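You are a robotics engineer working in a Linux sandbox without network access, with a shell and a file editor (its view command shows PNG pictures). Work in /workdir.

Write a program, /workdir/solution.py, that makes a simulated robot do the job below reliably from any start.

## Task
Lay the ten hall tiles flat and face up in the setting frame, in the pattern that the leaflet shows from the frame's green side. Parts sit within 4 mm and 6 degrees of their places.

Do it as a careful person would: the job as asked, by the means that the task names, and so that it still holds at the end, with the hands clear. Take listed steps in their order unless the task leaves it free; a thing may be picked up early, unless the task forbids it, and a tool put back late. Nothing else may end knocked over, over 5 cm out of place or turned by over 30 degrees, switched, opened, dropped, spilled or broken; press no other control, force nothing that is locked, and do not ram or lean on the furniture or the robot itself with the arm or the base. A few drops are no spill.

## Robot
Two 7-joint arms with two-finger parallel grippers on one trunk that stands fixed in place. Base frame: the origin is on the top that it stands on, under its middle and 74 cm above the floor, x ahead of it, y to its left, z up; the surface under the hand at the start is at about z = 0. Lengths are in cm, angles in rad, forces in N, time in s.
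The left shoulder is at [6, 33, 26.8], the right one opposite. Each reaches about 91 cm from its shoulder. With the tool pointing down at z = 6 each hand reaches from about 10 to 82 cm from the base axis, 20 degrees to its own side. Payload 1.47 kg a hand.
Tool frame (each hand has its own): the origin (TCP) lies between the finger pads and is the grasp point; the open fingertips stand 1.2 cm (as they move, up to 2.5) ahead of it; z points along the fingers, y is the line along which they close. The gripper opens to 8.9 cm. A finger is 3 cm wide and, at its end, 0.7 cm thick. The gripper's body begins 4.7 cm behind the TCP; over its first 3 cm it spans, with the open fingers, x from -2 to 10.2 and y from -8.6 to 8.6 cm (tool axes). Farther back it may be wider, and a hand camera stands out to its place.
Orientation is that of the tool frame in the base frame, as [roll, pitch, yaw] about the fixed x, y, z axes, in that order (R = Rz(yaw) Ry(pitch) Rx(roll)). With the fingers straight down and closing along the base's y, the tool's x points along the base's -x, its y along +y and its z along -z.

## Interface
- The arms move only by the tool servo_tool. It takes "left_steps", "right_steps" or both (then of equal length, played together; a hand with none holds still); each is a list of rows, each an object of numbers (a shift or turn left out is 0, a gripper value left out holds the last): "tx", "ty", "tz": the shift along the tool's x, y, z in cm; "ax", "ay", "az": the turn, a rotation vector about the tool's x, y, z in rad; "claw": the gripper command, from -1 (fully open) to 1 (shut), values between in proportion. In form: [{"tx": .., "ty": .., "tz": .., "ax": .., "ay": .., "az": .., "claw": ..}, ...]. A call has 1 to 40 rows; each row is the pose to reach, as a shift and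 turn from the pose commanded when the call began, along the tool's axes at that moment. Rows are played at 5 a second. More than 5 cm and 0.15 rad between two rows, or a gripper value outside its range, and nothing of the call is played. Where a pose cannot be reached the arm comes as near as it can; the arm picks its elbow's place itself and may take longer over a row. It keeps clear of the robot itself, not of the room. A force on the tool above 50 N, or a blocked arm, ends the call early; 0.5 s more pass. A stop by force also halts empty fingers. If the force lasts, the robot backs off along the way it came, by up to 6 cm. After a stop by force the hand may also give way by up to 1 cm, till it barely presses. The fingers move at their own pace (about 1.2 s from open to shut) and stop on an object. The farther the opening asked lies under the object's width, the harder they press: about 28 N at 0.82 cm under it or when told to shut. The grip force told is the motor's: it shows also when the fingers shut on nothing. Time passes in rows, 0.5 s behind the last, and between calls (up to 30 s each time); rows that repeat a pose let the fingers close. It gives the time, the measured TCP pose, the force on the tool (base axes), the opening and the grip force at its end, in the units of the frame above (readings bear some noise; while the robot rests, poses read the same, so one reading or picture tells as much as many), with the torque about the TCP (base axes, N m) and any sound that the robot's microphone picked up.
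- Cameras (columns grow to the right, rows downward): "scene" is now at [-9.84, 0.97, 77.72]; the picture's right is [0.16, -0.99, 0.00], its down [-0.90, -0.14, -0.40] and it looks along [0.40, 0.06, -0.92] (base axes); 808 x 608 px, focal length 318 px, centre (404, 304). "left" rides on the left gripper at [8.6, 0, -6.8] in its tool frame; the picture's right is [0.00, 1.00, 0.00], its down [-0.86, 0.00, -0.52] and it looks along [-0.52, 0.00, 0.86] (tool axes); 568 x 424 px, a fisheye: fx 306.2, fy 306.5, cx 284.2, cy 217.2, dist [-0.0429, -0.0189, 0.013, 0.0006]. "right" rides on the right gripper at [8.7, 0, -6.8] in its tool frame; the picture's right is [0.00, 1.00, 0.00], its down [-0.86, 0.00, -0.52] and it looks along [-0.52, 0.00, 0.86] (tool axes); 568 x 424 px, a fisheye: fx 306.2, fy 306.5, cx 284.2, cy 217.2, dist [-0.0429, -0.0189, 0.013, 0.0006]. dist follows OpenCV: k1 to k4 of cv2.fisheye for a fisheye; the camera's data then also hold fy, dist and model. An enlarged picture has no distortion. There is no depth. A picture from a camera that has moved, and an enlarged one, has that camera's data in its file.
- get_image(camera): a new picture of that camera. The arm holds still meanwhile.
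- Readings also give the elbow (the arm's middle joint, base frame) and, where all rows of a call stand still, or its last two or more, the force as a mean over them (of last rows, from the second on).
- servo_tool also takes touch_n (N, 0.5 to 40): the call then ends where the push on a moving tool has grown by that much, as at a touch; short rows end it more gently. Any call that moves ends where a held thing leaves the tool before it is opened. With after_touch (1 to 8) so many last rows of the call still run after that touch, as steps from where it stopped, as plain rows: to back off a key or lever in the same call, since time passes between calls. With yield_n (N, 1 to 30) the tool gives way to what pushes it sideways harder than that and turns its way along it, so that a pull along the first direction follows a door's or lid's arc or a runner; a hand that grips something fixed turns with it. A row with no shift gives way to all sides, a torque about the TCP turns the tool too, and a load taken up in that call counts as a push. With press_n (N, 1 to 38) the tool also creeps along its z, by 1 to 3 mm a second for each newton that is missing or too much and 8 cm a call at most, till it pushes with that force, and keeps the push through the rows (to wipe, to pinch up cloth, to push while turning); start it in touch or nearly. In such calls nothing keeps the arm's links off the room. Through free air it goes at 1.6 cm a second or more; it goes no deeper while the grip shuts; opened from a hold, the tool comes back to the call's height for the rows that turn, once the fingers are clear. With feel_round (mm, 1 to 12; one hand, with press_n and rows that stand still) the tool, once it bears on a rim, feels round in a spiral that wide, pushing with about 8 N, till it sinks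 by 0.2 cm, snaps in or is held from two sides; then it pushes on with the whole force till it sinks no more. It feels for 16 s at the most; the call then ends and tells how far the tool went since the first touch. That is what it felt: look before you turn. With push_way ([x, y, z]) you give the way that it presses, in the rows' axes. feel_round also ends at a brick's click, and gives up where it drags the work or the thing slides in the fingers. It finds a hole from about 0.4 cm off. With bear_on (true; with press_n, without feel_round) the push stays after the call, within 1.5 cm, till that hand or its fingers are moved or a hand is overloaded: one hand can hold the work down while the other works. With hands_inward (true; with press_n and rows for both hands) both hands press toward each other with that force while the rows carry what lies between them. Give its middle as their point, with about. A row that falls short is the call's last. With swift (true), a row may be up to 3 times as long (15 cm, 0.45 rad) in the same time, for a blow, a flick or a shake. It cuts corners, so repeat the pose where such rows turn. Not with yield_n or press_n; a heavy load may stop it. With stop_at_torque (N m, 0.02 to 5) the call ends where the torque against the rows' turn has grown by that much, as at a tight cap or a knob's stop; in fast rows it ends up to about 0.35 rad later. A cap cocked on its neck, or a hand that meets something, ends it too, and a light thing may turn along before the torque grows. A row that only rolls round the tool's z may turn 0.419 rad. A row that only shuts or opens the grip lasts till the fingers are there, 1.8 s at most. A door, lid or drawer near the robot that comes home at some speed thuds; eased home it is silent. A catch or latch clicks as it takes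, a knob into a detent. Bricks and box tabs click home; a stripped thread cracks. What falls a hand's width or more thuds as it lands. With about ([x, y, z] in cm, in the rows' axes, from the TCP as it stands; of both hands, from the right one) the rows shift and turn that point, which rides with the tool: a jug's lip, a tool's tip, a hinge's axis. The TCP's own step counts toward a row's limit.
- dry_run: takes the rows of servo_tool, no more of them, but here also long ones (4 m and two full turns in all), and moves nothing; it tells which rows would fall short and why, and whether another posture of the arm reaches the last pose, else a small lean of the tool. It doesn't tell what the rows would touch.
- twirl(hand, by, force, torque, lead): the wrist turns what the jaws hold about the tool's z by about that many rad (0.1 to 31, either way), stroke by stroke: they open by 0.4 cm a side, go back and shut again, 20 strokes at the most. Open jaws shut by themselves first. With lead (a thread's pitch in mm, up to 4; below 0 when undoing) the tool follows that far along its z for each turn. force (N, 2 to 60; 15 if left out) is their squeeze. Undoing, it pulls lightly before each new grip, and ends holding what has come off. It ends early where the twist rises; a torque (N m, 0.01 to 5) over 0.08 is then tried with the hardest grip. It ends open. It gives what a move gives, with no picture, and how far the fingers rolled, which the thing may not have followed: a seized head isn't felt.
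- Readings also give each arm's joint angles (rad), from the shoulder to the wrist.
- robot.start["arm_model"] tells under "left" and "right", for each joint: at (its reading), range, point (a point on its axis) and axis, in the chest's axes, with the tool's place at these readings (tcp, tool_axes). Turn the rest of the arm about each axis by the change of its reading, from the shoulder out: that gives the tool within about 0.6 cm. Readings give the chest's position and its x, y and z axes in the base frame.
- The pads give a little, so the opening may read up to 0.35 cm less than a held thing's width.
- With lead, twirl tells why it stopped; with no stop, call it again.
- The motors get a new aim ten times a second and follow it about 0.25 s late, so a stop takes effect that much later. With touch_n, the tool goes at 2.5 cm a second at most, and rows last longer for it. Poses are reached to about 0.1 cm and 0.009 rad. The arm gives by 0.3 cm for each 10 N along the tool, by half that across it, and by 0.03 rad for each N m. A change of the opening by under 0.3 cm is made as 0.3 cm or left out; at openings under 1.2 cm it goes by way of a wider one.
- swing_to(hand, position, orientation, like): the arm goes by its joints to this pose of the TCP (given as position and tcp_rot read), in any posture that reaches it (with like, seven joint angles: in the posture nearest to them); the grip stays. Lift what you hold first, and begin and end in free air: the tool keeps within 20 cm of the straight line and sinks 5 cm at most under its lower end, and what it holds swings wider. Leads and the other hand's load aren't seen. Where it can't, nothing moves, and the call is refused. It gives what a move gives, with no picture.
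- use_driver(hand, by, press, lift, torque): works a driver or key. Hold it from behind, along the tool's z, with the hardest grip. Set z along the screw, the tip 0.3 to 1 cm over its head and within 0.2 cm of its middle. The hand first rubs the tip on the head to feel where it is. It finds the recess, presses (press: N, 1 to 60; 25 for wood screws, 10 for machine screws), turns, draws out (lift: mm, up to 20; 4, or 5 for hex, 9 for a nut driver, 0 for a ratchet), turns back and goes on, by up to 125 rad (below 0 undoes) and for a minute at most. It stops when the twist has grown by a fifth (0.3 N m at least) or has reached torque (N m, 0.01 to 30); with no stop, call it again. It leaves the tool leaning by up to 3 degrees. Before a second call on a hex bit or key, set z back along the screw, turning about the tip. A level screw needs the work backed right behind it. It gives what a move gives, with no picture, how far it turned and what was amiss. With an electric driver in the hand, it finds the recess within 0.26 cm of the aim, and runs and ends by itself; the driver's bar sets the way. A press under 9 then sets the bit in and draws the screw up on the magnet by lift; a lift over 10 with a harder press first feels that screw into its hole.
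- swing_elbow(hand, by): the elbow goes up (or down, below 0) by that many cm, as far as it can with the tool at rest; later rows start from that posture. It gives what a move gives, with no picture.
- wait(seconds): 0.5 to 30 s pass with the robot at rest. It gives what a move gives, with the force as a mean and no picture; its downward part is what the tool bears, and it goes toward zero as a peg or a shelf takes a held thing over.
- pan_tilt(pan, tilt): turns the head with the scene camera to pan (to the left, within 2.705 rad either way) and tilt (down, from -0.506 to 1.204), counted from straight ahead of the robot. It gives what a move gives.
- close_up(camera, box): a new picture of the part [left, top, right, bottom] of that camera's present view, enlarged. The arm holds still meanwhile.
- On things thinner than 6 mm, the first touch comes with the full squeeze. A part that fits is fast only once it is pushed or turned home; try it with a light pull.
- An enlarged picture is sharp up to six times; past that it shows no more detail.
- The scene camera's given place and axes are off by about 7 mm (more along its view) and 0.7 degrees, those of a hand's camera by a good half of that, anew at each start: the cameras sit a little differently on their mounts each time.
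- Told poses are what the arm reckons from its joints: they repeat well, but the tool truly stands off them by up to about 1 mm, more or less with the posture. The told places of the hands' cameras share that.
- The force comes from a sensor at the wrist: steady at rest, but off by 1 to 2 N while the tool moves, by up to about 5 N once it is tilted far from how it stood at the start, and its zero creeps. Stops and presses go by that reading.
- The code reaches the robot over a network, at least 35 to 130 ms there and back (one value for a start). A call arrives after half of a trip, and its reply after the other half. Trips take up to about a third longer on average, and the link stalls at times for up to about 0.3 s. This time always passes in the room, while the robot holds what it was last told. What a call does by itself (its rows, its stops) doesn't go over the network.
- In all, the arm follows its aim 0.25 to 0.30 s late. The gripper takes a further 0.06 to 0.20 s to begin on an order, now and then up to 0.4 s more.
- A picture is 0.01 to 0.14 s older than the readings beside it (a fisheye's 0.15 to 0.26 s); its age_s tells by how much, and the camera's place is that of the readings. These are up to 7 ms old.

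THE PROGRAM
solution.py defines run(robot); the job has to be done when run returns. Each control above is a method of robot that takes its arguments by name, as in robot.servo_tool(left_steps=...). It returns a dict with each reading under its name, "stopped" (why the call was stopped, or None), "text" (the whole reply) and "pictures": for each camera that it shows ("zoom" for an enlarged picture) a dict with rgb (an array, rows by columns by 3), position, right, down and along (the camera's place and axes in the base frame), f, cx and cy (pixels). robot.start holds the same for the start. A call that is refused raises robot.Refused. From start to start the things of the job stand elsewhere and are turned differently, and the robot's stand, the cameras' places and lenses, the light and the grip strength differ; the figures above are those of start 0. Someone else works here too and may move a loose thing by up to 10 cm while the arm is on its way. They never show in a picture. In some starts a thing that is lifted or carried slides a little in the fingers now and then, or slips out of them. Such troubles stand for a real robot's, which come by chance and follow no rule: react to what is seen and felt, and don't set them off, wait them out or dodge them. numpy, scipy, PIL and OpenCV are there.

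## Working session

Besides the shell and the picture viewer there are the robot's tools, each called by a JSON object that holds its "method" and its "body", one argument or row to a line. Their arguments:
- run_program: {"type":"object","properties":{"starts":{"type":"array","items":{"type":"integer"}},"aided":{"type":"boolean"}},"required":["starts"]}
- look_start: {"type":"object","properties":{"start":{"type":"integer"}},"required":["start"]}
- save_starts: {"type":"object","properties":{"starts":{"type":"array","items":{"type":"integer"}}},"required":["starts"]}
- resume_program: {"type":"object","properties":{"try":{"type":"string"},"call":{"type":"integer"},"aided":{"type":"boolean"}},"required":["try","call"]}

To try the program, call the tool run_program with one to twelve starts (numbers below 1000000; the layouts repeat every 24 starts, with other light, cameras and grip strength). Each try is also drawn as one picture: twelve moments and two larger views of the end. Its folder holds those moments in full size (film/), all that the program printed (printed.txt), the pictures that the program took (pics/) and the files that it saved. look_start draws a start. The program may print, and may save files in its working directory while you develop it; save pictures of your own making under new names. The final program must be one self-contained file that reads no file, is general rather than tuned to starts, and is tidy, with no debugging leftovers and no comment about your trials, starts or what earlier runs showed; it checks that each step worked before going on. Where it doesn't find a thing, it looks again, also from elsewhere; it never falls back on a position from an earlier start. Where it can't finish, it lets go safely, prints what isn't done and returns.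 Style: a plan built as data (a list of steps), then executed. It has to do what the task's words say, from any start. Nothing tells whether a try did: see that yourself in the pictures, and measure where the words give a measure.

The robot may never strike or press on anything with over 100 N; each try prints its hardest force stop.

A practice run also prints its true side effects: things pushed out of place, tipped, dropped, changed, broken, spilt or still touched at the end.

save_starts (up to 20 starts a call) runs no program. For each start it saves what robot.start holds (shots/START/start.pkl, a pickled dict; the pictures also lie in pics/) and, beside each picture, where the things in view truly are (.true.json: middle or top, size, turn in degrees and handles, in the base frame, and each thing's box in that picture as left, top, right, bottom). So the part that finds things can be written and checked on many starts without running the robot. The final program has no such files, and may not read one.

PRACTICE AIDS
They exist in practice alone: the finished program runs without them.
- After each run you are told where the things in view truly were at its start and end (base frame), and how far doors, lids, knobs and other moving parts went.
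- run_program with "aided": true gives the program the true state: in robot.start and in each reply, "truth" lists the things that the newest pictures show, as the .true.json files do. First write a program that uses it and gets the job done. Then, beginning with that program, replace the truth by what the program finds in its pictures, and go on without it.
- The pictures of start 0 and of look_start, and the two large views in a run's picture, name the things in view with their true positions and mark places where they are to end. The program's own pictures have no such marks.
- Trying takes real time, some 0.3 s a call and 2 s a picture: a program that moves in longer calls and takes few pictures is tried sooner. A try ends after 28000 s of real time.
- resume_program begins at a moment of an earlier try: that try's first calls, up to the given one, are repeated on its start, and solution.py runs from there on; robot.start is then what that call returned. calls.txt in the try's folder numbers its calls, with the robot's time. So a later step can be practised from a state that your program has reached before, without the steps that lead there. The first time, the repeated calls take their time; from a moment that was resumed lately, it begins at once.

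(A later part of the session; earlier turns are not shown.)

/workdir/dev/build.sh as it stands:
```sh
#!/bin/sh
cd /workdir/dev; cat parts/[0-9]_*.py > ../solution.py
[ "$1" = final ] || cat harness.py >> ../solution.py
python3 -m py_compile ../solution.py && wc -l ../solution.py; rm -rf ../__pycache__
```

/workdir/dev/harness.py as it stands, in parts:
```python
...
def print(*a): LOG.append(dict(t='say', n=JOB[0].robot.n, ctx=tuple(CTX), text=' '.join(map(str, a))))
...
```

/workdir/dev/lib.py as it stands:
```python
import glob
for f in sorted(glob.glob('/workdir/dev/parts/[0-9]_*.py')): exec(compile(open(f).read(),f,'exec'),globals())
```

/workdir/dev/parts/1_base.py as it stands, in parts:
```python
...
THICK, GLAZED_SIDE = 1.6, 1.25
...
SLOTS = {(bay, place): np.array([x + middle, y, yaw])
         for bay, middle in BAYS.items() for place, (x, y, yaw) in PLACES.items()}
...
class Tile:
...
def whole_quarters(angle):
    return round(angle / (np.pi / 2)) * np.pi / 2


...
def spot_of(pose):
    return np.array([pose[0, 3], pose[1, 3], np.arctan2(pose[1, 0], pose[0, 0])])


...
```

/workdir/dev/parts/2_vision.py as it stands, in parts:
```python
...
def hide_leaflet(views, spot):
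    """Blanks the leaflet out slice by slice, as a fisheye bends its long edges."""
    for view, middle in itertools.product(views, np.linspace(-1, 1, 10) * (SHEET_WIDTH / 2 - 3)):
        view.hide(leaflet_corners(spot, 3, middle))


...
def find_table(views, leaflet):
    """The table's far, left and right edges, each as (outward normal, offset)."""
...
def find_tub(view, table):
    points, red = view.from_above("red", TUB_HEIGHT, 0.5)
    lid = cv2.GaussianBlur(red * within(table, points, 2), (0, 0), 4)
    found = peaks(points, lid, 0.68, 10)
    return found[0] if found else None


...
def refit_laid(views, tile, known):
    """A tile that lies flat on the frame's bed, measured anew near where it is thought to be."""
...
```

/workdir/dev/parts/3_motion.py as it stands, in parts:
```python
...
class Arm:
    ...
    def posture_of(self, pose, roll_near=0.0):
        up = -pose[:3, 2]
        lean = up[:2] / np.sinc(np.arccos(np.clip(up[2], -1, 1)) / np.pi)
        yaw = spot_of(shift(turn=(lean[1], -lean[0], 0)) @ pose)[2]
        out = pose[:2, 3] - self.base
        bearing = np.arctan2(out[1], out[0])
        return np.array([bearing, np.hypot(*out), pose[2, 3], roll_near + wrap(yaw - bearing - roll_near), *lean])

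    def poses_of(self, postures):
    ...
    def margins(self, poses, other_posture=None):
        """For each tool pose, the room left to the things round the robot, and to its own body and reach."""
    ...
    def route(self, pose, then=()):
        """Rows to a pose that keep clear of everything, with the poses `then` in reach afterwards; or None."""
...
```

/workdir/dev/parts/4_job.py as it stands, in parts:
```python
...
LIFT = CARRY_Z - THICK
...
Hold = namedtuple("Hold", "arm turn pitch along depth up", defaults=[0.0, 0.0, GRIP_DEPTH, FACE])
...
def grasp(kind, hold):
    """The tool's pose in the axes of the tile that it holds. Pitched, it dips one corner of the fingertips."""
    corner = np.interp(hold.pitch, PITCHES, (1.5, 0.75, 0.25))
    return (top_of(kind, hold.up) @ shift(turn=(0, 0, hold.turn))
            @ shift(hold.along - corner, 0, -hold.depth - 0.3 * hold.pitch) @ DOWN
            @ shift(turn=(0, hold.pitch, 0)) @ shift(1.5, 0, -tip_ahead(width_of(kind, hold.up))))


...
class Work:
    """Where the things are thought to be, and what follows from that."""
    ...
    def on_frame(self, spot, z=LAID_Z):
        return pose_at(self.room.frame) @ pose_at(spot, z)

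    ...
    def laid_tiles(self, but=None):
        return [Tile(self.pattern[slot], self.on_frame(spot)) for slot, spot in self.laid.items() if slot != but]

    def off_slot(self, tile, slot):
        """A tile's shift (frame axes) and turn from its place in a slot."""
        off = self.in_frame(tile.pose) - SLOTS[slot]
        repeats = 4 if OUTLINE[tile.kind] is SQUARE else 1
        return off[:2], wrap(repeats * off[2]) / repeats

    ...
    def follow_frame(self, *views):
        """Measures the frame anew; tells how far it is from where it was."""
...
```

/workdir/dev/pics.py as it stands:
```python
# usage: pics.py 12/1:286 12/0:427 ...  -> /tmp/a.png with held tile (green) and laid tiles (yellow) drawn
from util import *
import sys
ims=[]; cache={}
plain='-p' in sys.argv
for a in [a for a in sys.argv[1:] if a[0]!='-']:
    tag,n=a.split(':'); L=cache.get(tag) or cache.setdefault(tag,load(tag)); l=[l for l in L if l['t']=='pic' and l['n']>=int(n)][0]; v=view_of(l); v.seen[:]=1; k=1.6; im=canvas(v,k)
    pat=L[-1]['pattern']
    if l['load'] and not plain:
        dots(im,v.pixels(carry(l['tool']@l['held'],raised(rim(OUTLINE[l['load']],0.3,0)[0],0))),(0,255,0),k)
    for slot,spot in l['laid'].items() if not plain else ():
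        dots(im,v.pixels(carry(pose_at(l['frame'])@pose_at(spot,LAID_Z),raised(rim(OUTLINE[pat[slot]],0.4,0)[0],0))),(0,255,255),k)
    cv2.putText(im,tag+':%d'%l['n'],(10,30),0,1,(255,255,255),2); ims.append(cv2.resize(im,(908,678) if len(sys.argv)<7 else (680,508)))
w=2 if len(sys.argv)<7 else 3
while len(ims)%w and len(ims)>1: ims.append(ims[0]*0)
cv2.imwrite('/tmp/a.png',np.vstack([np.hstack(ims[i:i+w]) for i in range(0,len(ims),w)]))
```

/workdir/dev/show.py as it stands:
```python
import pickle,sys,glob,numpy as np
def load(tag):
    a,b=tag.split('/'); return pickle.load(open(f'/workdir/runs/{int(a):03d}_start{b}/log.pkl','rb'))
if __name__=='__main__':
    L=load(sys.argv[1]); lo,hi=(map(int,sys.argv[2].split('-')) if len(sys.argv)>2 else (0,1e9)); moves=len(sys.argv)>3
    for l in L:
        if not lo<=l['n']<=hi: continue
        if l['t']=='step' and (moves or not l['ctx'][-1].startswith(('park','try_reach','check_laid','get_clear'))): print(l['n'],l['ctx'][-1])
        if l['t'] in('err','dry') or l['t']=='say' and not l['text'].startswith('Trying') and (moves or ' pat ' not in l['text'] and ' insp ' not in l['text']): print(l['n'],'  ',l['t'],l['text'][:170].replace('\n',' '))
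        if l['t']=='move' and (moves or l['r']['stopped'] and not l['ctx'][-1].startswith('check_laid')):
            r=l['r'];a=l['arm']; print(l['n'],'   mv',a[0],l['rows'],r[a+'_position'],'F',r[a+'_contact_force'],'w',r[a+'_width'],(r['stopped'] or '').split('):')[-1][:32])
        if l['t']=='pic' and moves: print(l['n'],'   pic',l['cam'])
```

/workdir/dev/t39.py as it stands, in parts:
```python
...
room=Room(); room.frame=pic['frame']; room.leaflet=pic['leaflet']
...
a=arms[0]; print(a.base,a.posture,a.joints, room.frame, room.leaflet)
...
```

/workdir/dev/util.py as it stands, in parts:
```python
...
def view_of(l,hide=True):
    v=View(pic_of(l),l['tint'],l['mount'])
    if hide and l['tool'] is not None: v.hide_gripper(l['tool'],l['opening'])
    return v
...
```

```bash
cd /workdir/dev; cat util.py | head -20; cat > t40.py <<'EOF'
exec(open('t39.py').read().split("print('margins at start'")[0])
from util import view_of
pics=[l for l in L if l['t']=='pic' and l['n']<=291 and l['ctx'] and l['ctx'][-1].startswith('survey')][-3:]
views=[view_of(l) for l in pics]; hide_leaflet(views,room.leaflet)
room.table=find_table(views,room.leaflet); room.tub=next((s for s in (find_tub(v,room.table) for v in views) if s is not None),None)
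print(room.table,room.tub)
w=Work(); w.room=room
print('margins at start',a.margins(np.array([a.aim]),a.other.posture))
held=[l for l in L if l['t']=='load' and l['n']<=291][-1]['held']
turn=whole_quarters(spot_of(grasp('cream',Hold(a,0.0))@held)[2]); print(turn)
goal=w.on_frame(SLOTS['right','left']+(0,0,turn),LIFT+THICK)@np.linalg.inv(held)
print(a.posture_of(goal)); 
for aim in (a.aim, a.poses_of(a.posture*(1,1,1,1,0,0))[0]):
    a.aim=aim; r=a.route(goal); print(None if r is None else len(r), a.margins(np.array([a.aim]),a.other.posture))
EOF
python3 t40.py
```

```text
from lib import *
from show import load
def pic_of(l):
    p=dict(l['pic']); p['rgb']=cv2.imdecode(p['rgb'],1); return p
def view_of(l,hide=True):
    v=View(pic_of(l),l['tint'],l['mount'])
    if hide and l['tool'] is not None: v.hide_gripper(l['tool'],l['opening'])
    return v
def at(L,n): return [l for l in L if l['t']=='pic' and l['n']==n][0]
def canvas(v,k=2): return cv2.resize(np.clip(v.rgb*(0.6+0.4*v.seen[...,None]),0,255).astype(np.uint8)[...,::-1],None,fx=k,fy=k,interpolation=cv2.INTER_CUBIC)
def dots(im,px,c,k=2,r=1):
    for p in px:
        if np.all(np.abs(p)<3000): cv2.circle(im,tuple(int(round(x)) for x in (p+0.5)*k-0.5),r,c,-1)
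[ 5.99 33.  ] [-2.02168905e+00  2.38428962e+01  8.44000000e+00 -9.80310953e-01
 -7.78160378e-04  5.53825249e-03] [1.679, -0.635, 0.445, 3.014, 0.38, 0.747, -1.243] [38.13424676 -9.81126348 -0.92957659] [61.98        1.3        -0.72199633]
[(array([0.71175696, 0.70242582]), np.float64(60.02785002042827)), (array([-0.70242582,  0.71175696]), np.float64(35.3889319244657)), (array([ 0.70242582, -0.71175696]), np.float64(105.61106807553429))] [21.5 52. ]
margins at start (array([11.73906074]), array([0.06234609]))
0.0
[-9.21925405e-01  5.50202790e+01  8.46946921e+00 -1.56933479e+00
 -2.09136475e-03  2.92219457e-03]
None (array([11.73906074]), array([0.06234609]))
None (array([11.8751759]), array([0.032534]))
```

```bash
cd /workdir/dev; cat > t41.py <<'EOF'
# final inspect offsets (program's own precise measure), per slot, over runs
from util import *
import sys,glob
allo={s:[] for s in SLOTS}
for run in sys.argv[1:]:
  for d in sorted(glob.glob(f'/workdir/runs/{int(run):03d}_start*')):
    s=d.split('start')[1]
    try: L=load(f'{run}/{s}')
    except Exception: continue
    pat=L[-1]['pattern']; P=[l for l in L if l['t']=='pic' and l['ctx'] and l['ctx'][-1].startswith('inspect')][-6:]
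    if len(P)<6 or len(P[-1]['laid'])<10: continue
    out=[]
    for bay,pics in (('left',P[:3]),('right',P[3:])):
        w=Work(); w.pattern=pat; w.room.frame=pics[0]['frame']; w.room.leaflet=pics[0]['leaflet']; w.laid=dict(pics[0]['laid'])
        views=[view_of(l) for l in pics]; w.follow_frame(*views)
        for slot in [x for x in SLOTS if x[0]==bay]:
            t=refit_laid(views,Tile(pat[slot],w.on_frame(w.laid[slot])),w.laid_tiles(slot)); off,turn=w.off_slot(t,slot)
            allo[slot].append((*off,*(w.laid[slot]-SLOTS[slot])[:2])); out.append('%+.2f,%+.2f'%tuple(off))
    print(run,s,' '.join(out))
for s,v in allo.items(): v=np.array(v); print(s,'mean',v.mean(0).round(2),'sd',v.std(0).round(2),'max',np.linalg.norm(v[:,:2],axis=1).max().round(2))
EOF
python3 t41.py 26 27
```

```text
26 2403 -0.10,-0.09 -0.16,+0.11 -0.08,+0.04 -0.10,+0.12 -0.15,+0.05 -0.06,+0.08 -0.07,+0.12 -0.12,+0.08 -0.13,+0.22 -0.08,+0.11
26 2418 -0.01,+0.03 +0.06,+0.10 -0.03,+0.08 +0.01,+0.11 -0.11,+0.03 -0.02,-0.11 +0.02,+0.16 +0.01,+0.09 +0.05,+0.16 +0.03,-0.00
26 2419 -0.14,-0.01 -0.06,+0.05 -0.13,+0.07 -0.09,+0.12 -0.11,+0.00 -0.14,+0.04 -0.16,+0.14 -0.05,+0.19 -0.07,+0.25 -0.27,+0.09
26 2421 -0.13,-0.01 -0.12,+0.14 -0.15,+0.15 -0.11,+0.20 -0.12,+0.05 -0.05,+0.04 -0.12,+0.15 -0.10,+0.17 -0.12,+0.23 -0.13,+0.04
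26 2427 -0.15,-0.07 -0.06,+0.06 -0.15,+0.07 -0.12,+0.03 -0.22,-0.01 -0.12,+0.09 -0.04,+0.10 -0.17,-0.11 -0.14,+0.06 -0.32,-0.11
27 117 -0.11,-0.05 +0.06,+0.17 -0.03,+0.15 -0.04,+0.07 -0.16,+0.02 -0.02,+0.06 -0.04,+0.17 -0.03,+0.18 +0.04,+0.30 +0.26,+0.06
27 2421 -0.14,+0.01 -0.11,+0.15 -0.12,+0.15 -0.02,+0.39 -0.11,+0.04 -0.05,+0.05 +0.02,+0.16 -0.05,+0.21 -0.09,+0.19 +0.12,-0.05
27 2427 -0.17,-0.12 -0.16,+0.02 -0.20,+0.05 -0.07,+0.13 -0.13,-0.11 -0.09,+0.13 +0.06,+0.09 -0.09,+0.16 -0.11,+0.06 -0.31,+0.08
('left', 'left') mean [-0.12 -0.04 -0.07  0.01] sd [0.05 0.05 0.03 0.03] max 0.21
('left', 'far') mean [-0.07  0.1  -0.11  0.05] sd [0.08 0.05 0.04 0.03] max 0.19
('left', 'middle') mean [-0.11  0.1  -0.09  0.08] sd [0.06 0.05 0.02 0.04] max 0.22
('left', 'right') mean [-0.07  0.15 -0.09  0.06] sd [0.04 0.1  0.03 0.04] max 0.39
('left', 'near') mean [-0.14  0.01 -0.06  0.06] sd [0.04 0.05 0.04 0.03] max 0.22
('right', 'left') mean [-0.07  0.05 -0.06  0.02] sd [0.04 0.07 0.03 0.02] max 0.16
('right', 'far') mean [-0.04  0.14 -0.12  0.06] sd [0.07 0.03 0.04 0.03] max 0.22
('right', 'middle') mean [-0.07  0.12 -0.04  0.06] sd [0.05 0.1  0.09 0.08] max 0.22
('right', 'right') mean [-0.07  0.18 -0.08  0.09] sd [0.07 0.08 0.05 0.04] max 0.3
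('right', 'near') mean [-0.09  0.03 -0.01  0.06] sd [0.2  0.07 0.05 0.06] max 0.34
```

```bash
cd /workdir; ls runs/027_start2427 runs/024_start2400; ls runs | cut -d_ -f1 | uniq -c | tr '\n' ' '; ls runs/*/log.pkl | cut -d/ -f2 | cut -d_ -f1 | uniq -c | tr '\n' ' '; cd dev; python3 show.py 27/2427 335-362 m | cut -c1-130
```

```text
runs/024_start2400:
calls.txt
film
film.png
pics
printed.txt
solution.py

runs/027_start2427:
calls.txt
film
film.png
log.pkl
pics
printed.txt
solution.py
      1 002       1 004       1 005       1 006       1 007       1 008      12 009      12 010       1 011      12 012       1 013       1 014       6 015      12 016       1 017       3 018       2 019       6 020      12 021      12 022       2 023      12 024       1 025       6 026       3 027       1 005       1 006       1 007       1 008      12 009      12 010       1 011      12 012       6 015      12 016       3 018       2 019       6 020      12 021       2 023       1 025       6 026       3 027 335    mv l 6 [25.34, -33.73, 6.2] F [0.2, 0.7, -0.4] w 2.48 
336    mv l 2 [25.33, -33.74, 6.12] F [0.2, 0.4, -0.4] w 2.48 
337    mv l 2 [25.33, -33.74, 6.12] F [0.2, 0.5, 0.1] w 3.2 
338    mv l 2 [25.38, -33.77, 8.16] F [-0.3, 0.3, 0.0] w 3.2 
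338 check_laid right-near l
339    mv l 2 [25.29, -33.76, 7.94] F [0.2, 0.5, 0.0] w 0.0 
340    mv l 2 [25.29, -33.77, 7.96] F [0.0, 0.5, 0.1] w 0.0 
341    mv l 16 [25.27, -33.8, 6.01] F [0.0, 0.7, 0.9] w 0.0  the force on the tool changed b
342    mv l 2 [25.32, -33.66, 8.55] F [0.2, 0.5, -0.2] w 0.0 
342 inspect 
342 park l
344    mv l 24 [26.25, 24.42, 56.14] F [0.0, 0.4, 0.2] w 0.0 
345    mv r 0 [26.2, -24.27, 55.96] F [-0.2, -0.1, -0.2] w 3.2 
347    mv r 14 [36.46, -40.63, 12.92] F [-0.4, -0.6, -0.3] w 8.88 
348    mv r 0 [36.46, -40.66, 13.01] F [-0.4, -0.1, -0.3] w 8.88 
349    pic right
351    mv r 15 [33.3, -38.04, 13.02] F [0.2, -0.5, -0.2] w 8.88 
352    mv r 0 [33.31, -38.04, 13.03] F [0.2, -0.4, -0.3] w 8.88 
353    pic right
355    mv r 15 [37.22, -36.4, 12.89] F [0.0, -0.1, -0.3] w 8.88 
356    mv r 0 [37.2, -36.38, 12.89] F [0.1, -0.1, -0.1] w 8.88 
357    pic right
357 park l
359    mv r 4 [26.23, -35.5, 12.98] F [-0.1, -0.3, -0.3] w 8.88 
360    mv r 0 [26.28, -35.49, 13.01] F [0.0, -0.4, -0.1] w 8.88 
361    pic right
```

```bash
cd /workdir/dev; python3 show.py 27/2427 318-337 m | cut -c1-130; python3 t41.py 21 | tail -22; python3 pics.py 27/2427:325 27/2427:330 27/2427:361 27/2427:365
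```

```text
318 take black(24.0,-21.0,1.6 t0 face s0.80) l/180/0.0
318 park r
320    mv l 15 [24.04, -21.03, 8.35] F [0.0, 0.5, -0.1] w 4.88 
321    mv r 0 [26.2, -24.28, 55.96] F [-0.1, -0.1, -0.1] w 3.2 
322    pic left
323    mv l 2 [23.99, -20.93, 5.18] F [-0.1, 0.4, 0.5] w 4.88 
324    mv l 8 [24.0, -20.92, 3.46] F [0.1, 0.4, 0.0] w 4.88 
325    mv l 2 [23.99, -20.91, 3.46] F [0.0, 0.3, 0.1] w 2.48 
326    mv r 0 [26.2, -24.28, 55.96] F [0.0, -0.1, 0.1] w 3.2 
327    pic left
328    mv l 3 [24.05, -20.91, 8.43] F [0.0, 0.5, -0.4] w 2.48 
328 set_in right-near l/180/0.0
330    mv l 6 [25.16, -33.11, 8.37] F [0.2, 0.7, -0.7] w 2.48 
331    mv r 0 [26.2, -24.28, 55.96] F [0.0, -0.1, 0.0] w 3.2 
332    pic left
333    mv l 1 [25.43, -33.17, 7.92] F [0.3, 0.7, -0.6] w 2.48 
334    mv l 11 [25.37, -33.13, 6.21] F [0.3, 0.7, -0.3] w 2.48 
335    mv l 6 [25.34, -33.73, 6.2] F [0.2, 0.7, -0.4] w 2.48 
336    mv l 2 [25.33, -33.74, 6.12] F [0.2, 0.4, -0.4] w 2.48 
337    mv l 2 [25.33, -33.74, 6.12] F [0.2, 0.5, 0.1] w 3.2 
21 100 -0.15,-0.03 -0.04,+0.11 -0.16,+0.17 -0.10,+0.14 -0.17,+0.01 -0.10,-0.02 -0.10,+0.10 -0.01,+0.12 +0.01,+0.05 -0.19,+0.08
21 101 -0.12,-0.05 -0.09,+0.13 -0.08,+0.09 -0.11,+0.19 -0.09,+0.05 -0.12,+0.05 -0.02,+0.14 -0.03,+0.03 -0.03,+0.26 -0.32,+0.04
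21 102 -0.12,-0.01 +0.05,+0.08 -0.11,+0.06 -0.10,+0.17 -0.21,+0.02 -0.14,-0.00 -0.07,+0.09 -0.04,+0.14 -0.08,+0.22 -0.26,+0.16
21 103 -0.12,-0.00 -0.03,+0.11 +0.00,+0.09 -0.04,+0.21 -0.15,+0.10 -0.13,+0.01 -0.09,+0.13 -0.05,+0.17 -0.10,+0.27 -0.24,+0.15
21 105 -0.06,+0.02 -0.02,+0.06 -0.01,+0.00 +0.06,+0.31 -0.19,-0.01 -0.06,-0.01 -0.13,+0.13 -0.11,-0.02 -0.13,+0.26 -0.17,-0.03
21 106 -0.12,+0.05 -0.14,+0.11 -0.02,+0.04 -0.03,+0.35 -0.12,-0.02 -0.08,+0.01 -0.01,+0.15 -0.10,+0.21 -0.02,+0.28 +0.00,+0.03
21 107 -0.13,-0.10 -0.17,+0.13 -0.05,+0.08 -0.10,+0.29 -0.02,+0.01 -0.05,-0.10 -0.09,+0.16 -0.11,+0.02 -0.03,+0.15 -0.14,-0.01
21 96 -0.14,+0.01 +0.07,+0.12 -0.19,+0.12 -0.02,+0.17 -0.05,+0.10 -0.05,-0.04 -0.07,+0.10 -0.11,+0.14 +0.05,+0.26 -0.11,+0.10
21 97 -0.14,-0.04 +0.09,+0.09 -0.17,+0.06 +0.02,+0.23 -0.03,+0.07 -0.03,-0.03 -0.01,+0.10 +0.05,+0.13 +0.10,+0.34 -0.07,+0.06
21 98 -0.10,+0.02 -0.16,+0.10 -0.09,+0.07 -0.08,+0.26 -0.05,+0.09 -0.10,+0.14 +0.01,+0.16 -0.09,+0.16 -0.10,+0.28 -0.04,+0.15
21 99 -0.10,+0.03 -0.07,+0.10 -0.06,+0.14 -0.10,+0.14 -0.17,+0.00 -0.10,-0.09 -0.12,+0.16 -0.09,+0.11 -0.03,+0.34 -0.17,+0.11
('left', 'left') mean [-0.12 -0.01 -0.06 -0.  ] sd [0.02 0.04 0.04 0.02] max 0.16
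('left', 'far') mean [-0.05  0.1  -0.09  0.08] sd [0.09 0.02 0.02 0.03] max 0.22
('left', 'middle') mean [-0.08  0.08 -0.09  0.09] sd [0.06 0.05 0.03 0.03] max 0.24
('left', 'right') mean [-0.05  0.22 -0.1   0.11] sd [0.05 0.07 0.03 0.03] max 0.35
('left', 'near') mean [-0.11  0.04 -0.01  0.06] sd [0.07 0.04 0.04 0.03] max 0.21
('right', 'left') mean [-0.09 -0.01 -0.07 -0.  ] sd [0.03 0.06 0.03 0.02] max 0.17
('right', 'far') mean [-0.06  0.13 -0.1   0.04] sd [0.04 0.03 0.03 0.03] max 0.2
('right', 'middle') mean [-0.06  0.11 -0.1   0.1 ] sd [0.05 0.07 0.03 0.03] max 0.23
('right', 'right') mean [-0.03  0.25 -0.08  0.07] sd [0.07 0.08 0.02 0.03] max 0.36
('right', 'near') mean [-0.15  0.08 -0.04  0.06] sd [0.09 0.06 0.03 0.03] max 0.33
```

View /tmp/a.png

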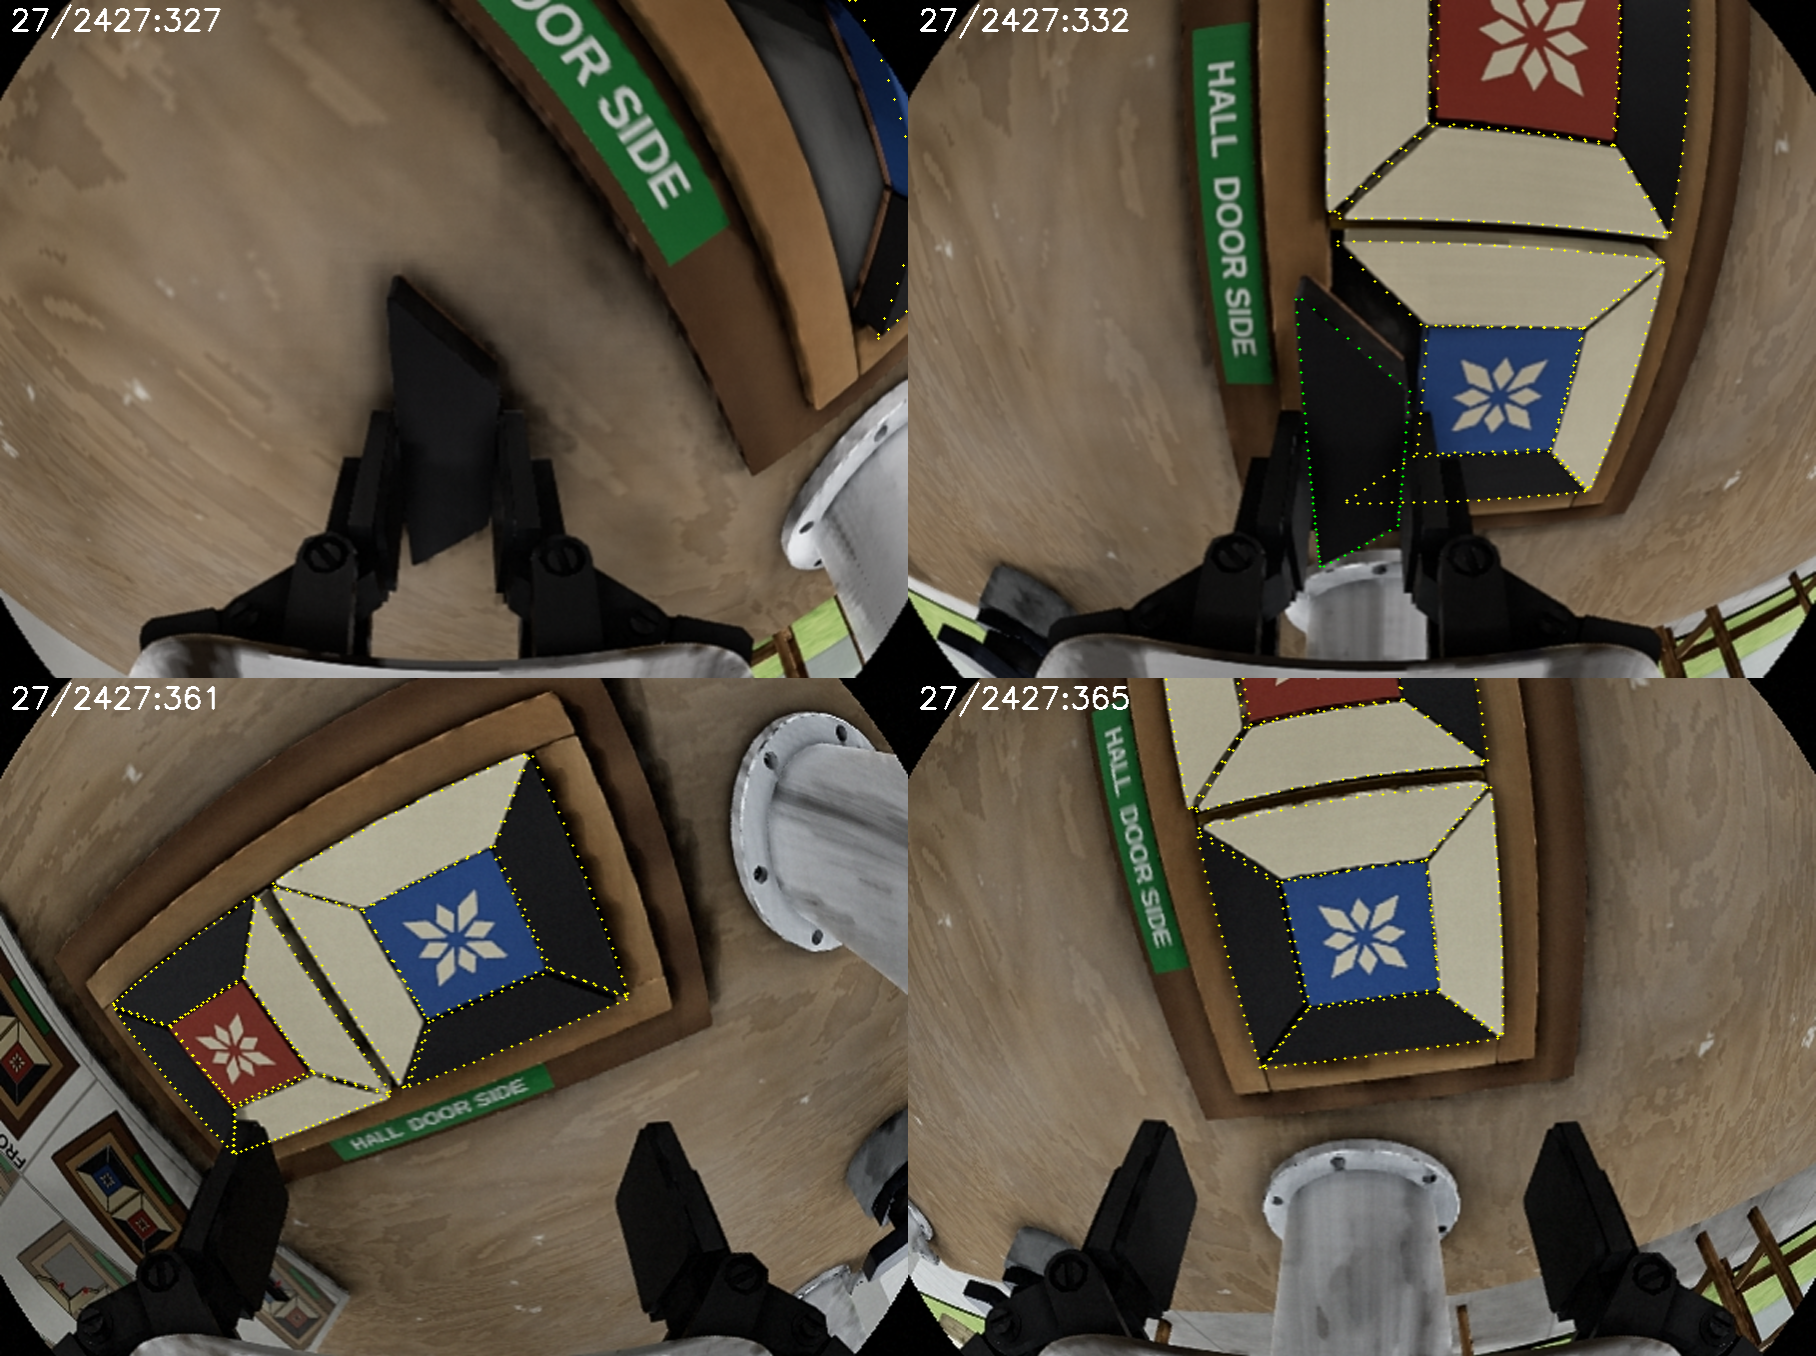

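```bash
cd /workdir/dev; ./build.sh final; cp ../solution.py final_028.py; grep -n "#" ../solution.py | grep -v "# -----" | cut -c1-150; awk 'length>120' ../solution.py | wc -l; grep -n "open(\|pickle\|truth\|DEV" ../solution.py
```

```text
2025 ../solution.py
15:# A tile's origin is the middle of its face; a mitred tile has its short side towards +y.
24:# The frame's origin is on the table under its middle; its green side is towards -y.
34:# The leaflet faces its -y and leans back; its last panel shows the finished frame from above.
53:    blur: float = 0.0  # size of a pixel at the tile, in the picture that it was found in
54:    up: str = FACE     # the side that is uppermost
521:    if len(lights) and up == FACE and kind != "cream":  # deep shadows pass for a dark glaze
745:        self.held, self.width = held, width  # the tile's pose in the tool's axes, and its width between the fingers
799:# The hand as balls (x, y, z, radius) in the tool's axes: fingers, knuckles, body, wrist, camera.
851:        self.doubted_mount = np.full(6, np.inf)  # a poor fit, which counts once the next one repeats it
1083:GRIP_DEPTH = 0.65  # how far the fingertips reach down a tile's sides
1084:CARRY_Z = 6.6      # height of a carried tile's face
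1087:FLIP = 1.2, 0.0, 1.0  # pitch, place and depth of the low hold in which a face-down tile is turned over
1088:MOST_LEAN = 0.85      # how far the tool may lean, any way, with its tips near the table
1168:SURE = 0.68  # a tile's match that leaves no doubt
1177:        self.laid = {}     # slot: the tile's spot in the frame's axes
1178:        self.tiles = []    # tiles that lie flat on the table
1179:        self.strays = []   # tiles that lie tilted, on edge, or on the frame but in no slot
1180:        self.missing = []  # (kind, point): tiles that were lost near a point
1181:        self.phantoms = []  # faint matches that a close look has disproved
1349:        self.refused = []         # (arm, pose) that did not work out
1350:        self.settled = Counter()  # slot: how often its tile has been rubbed in
1998:FIT_ERRORS = ValueError, cv2.error  # raised where a picture shows too little to fit anything to
0
```

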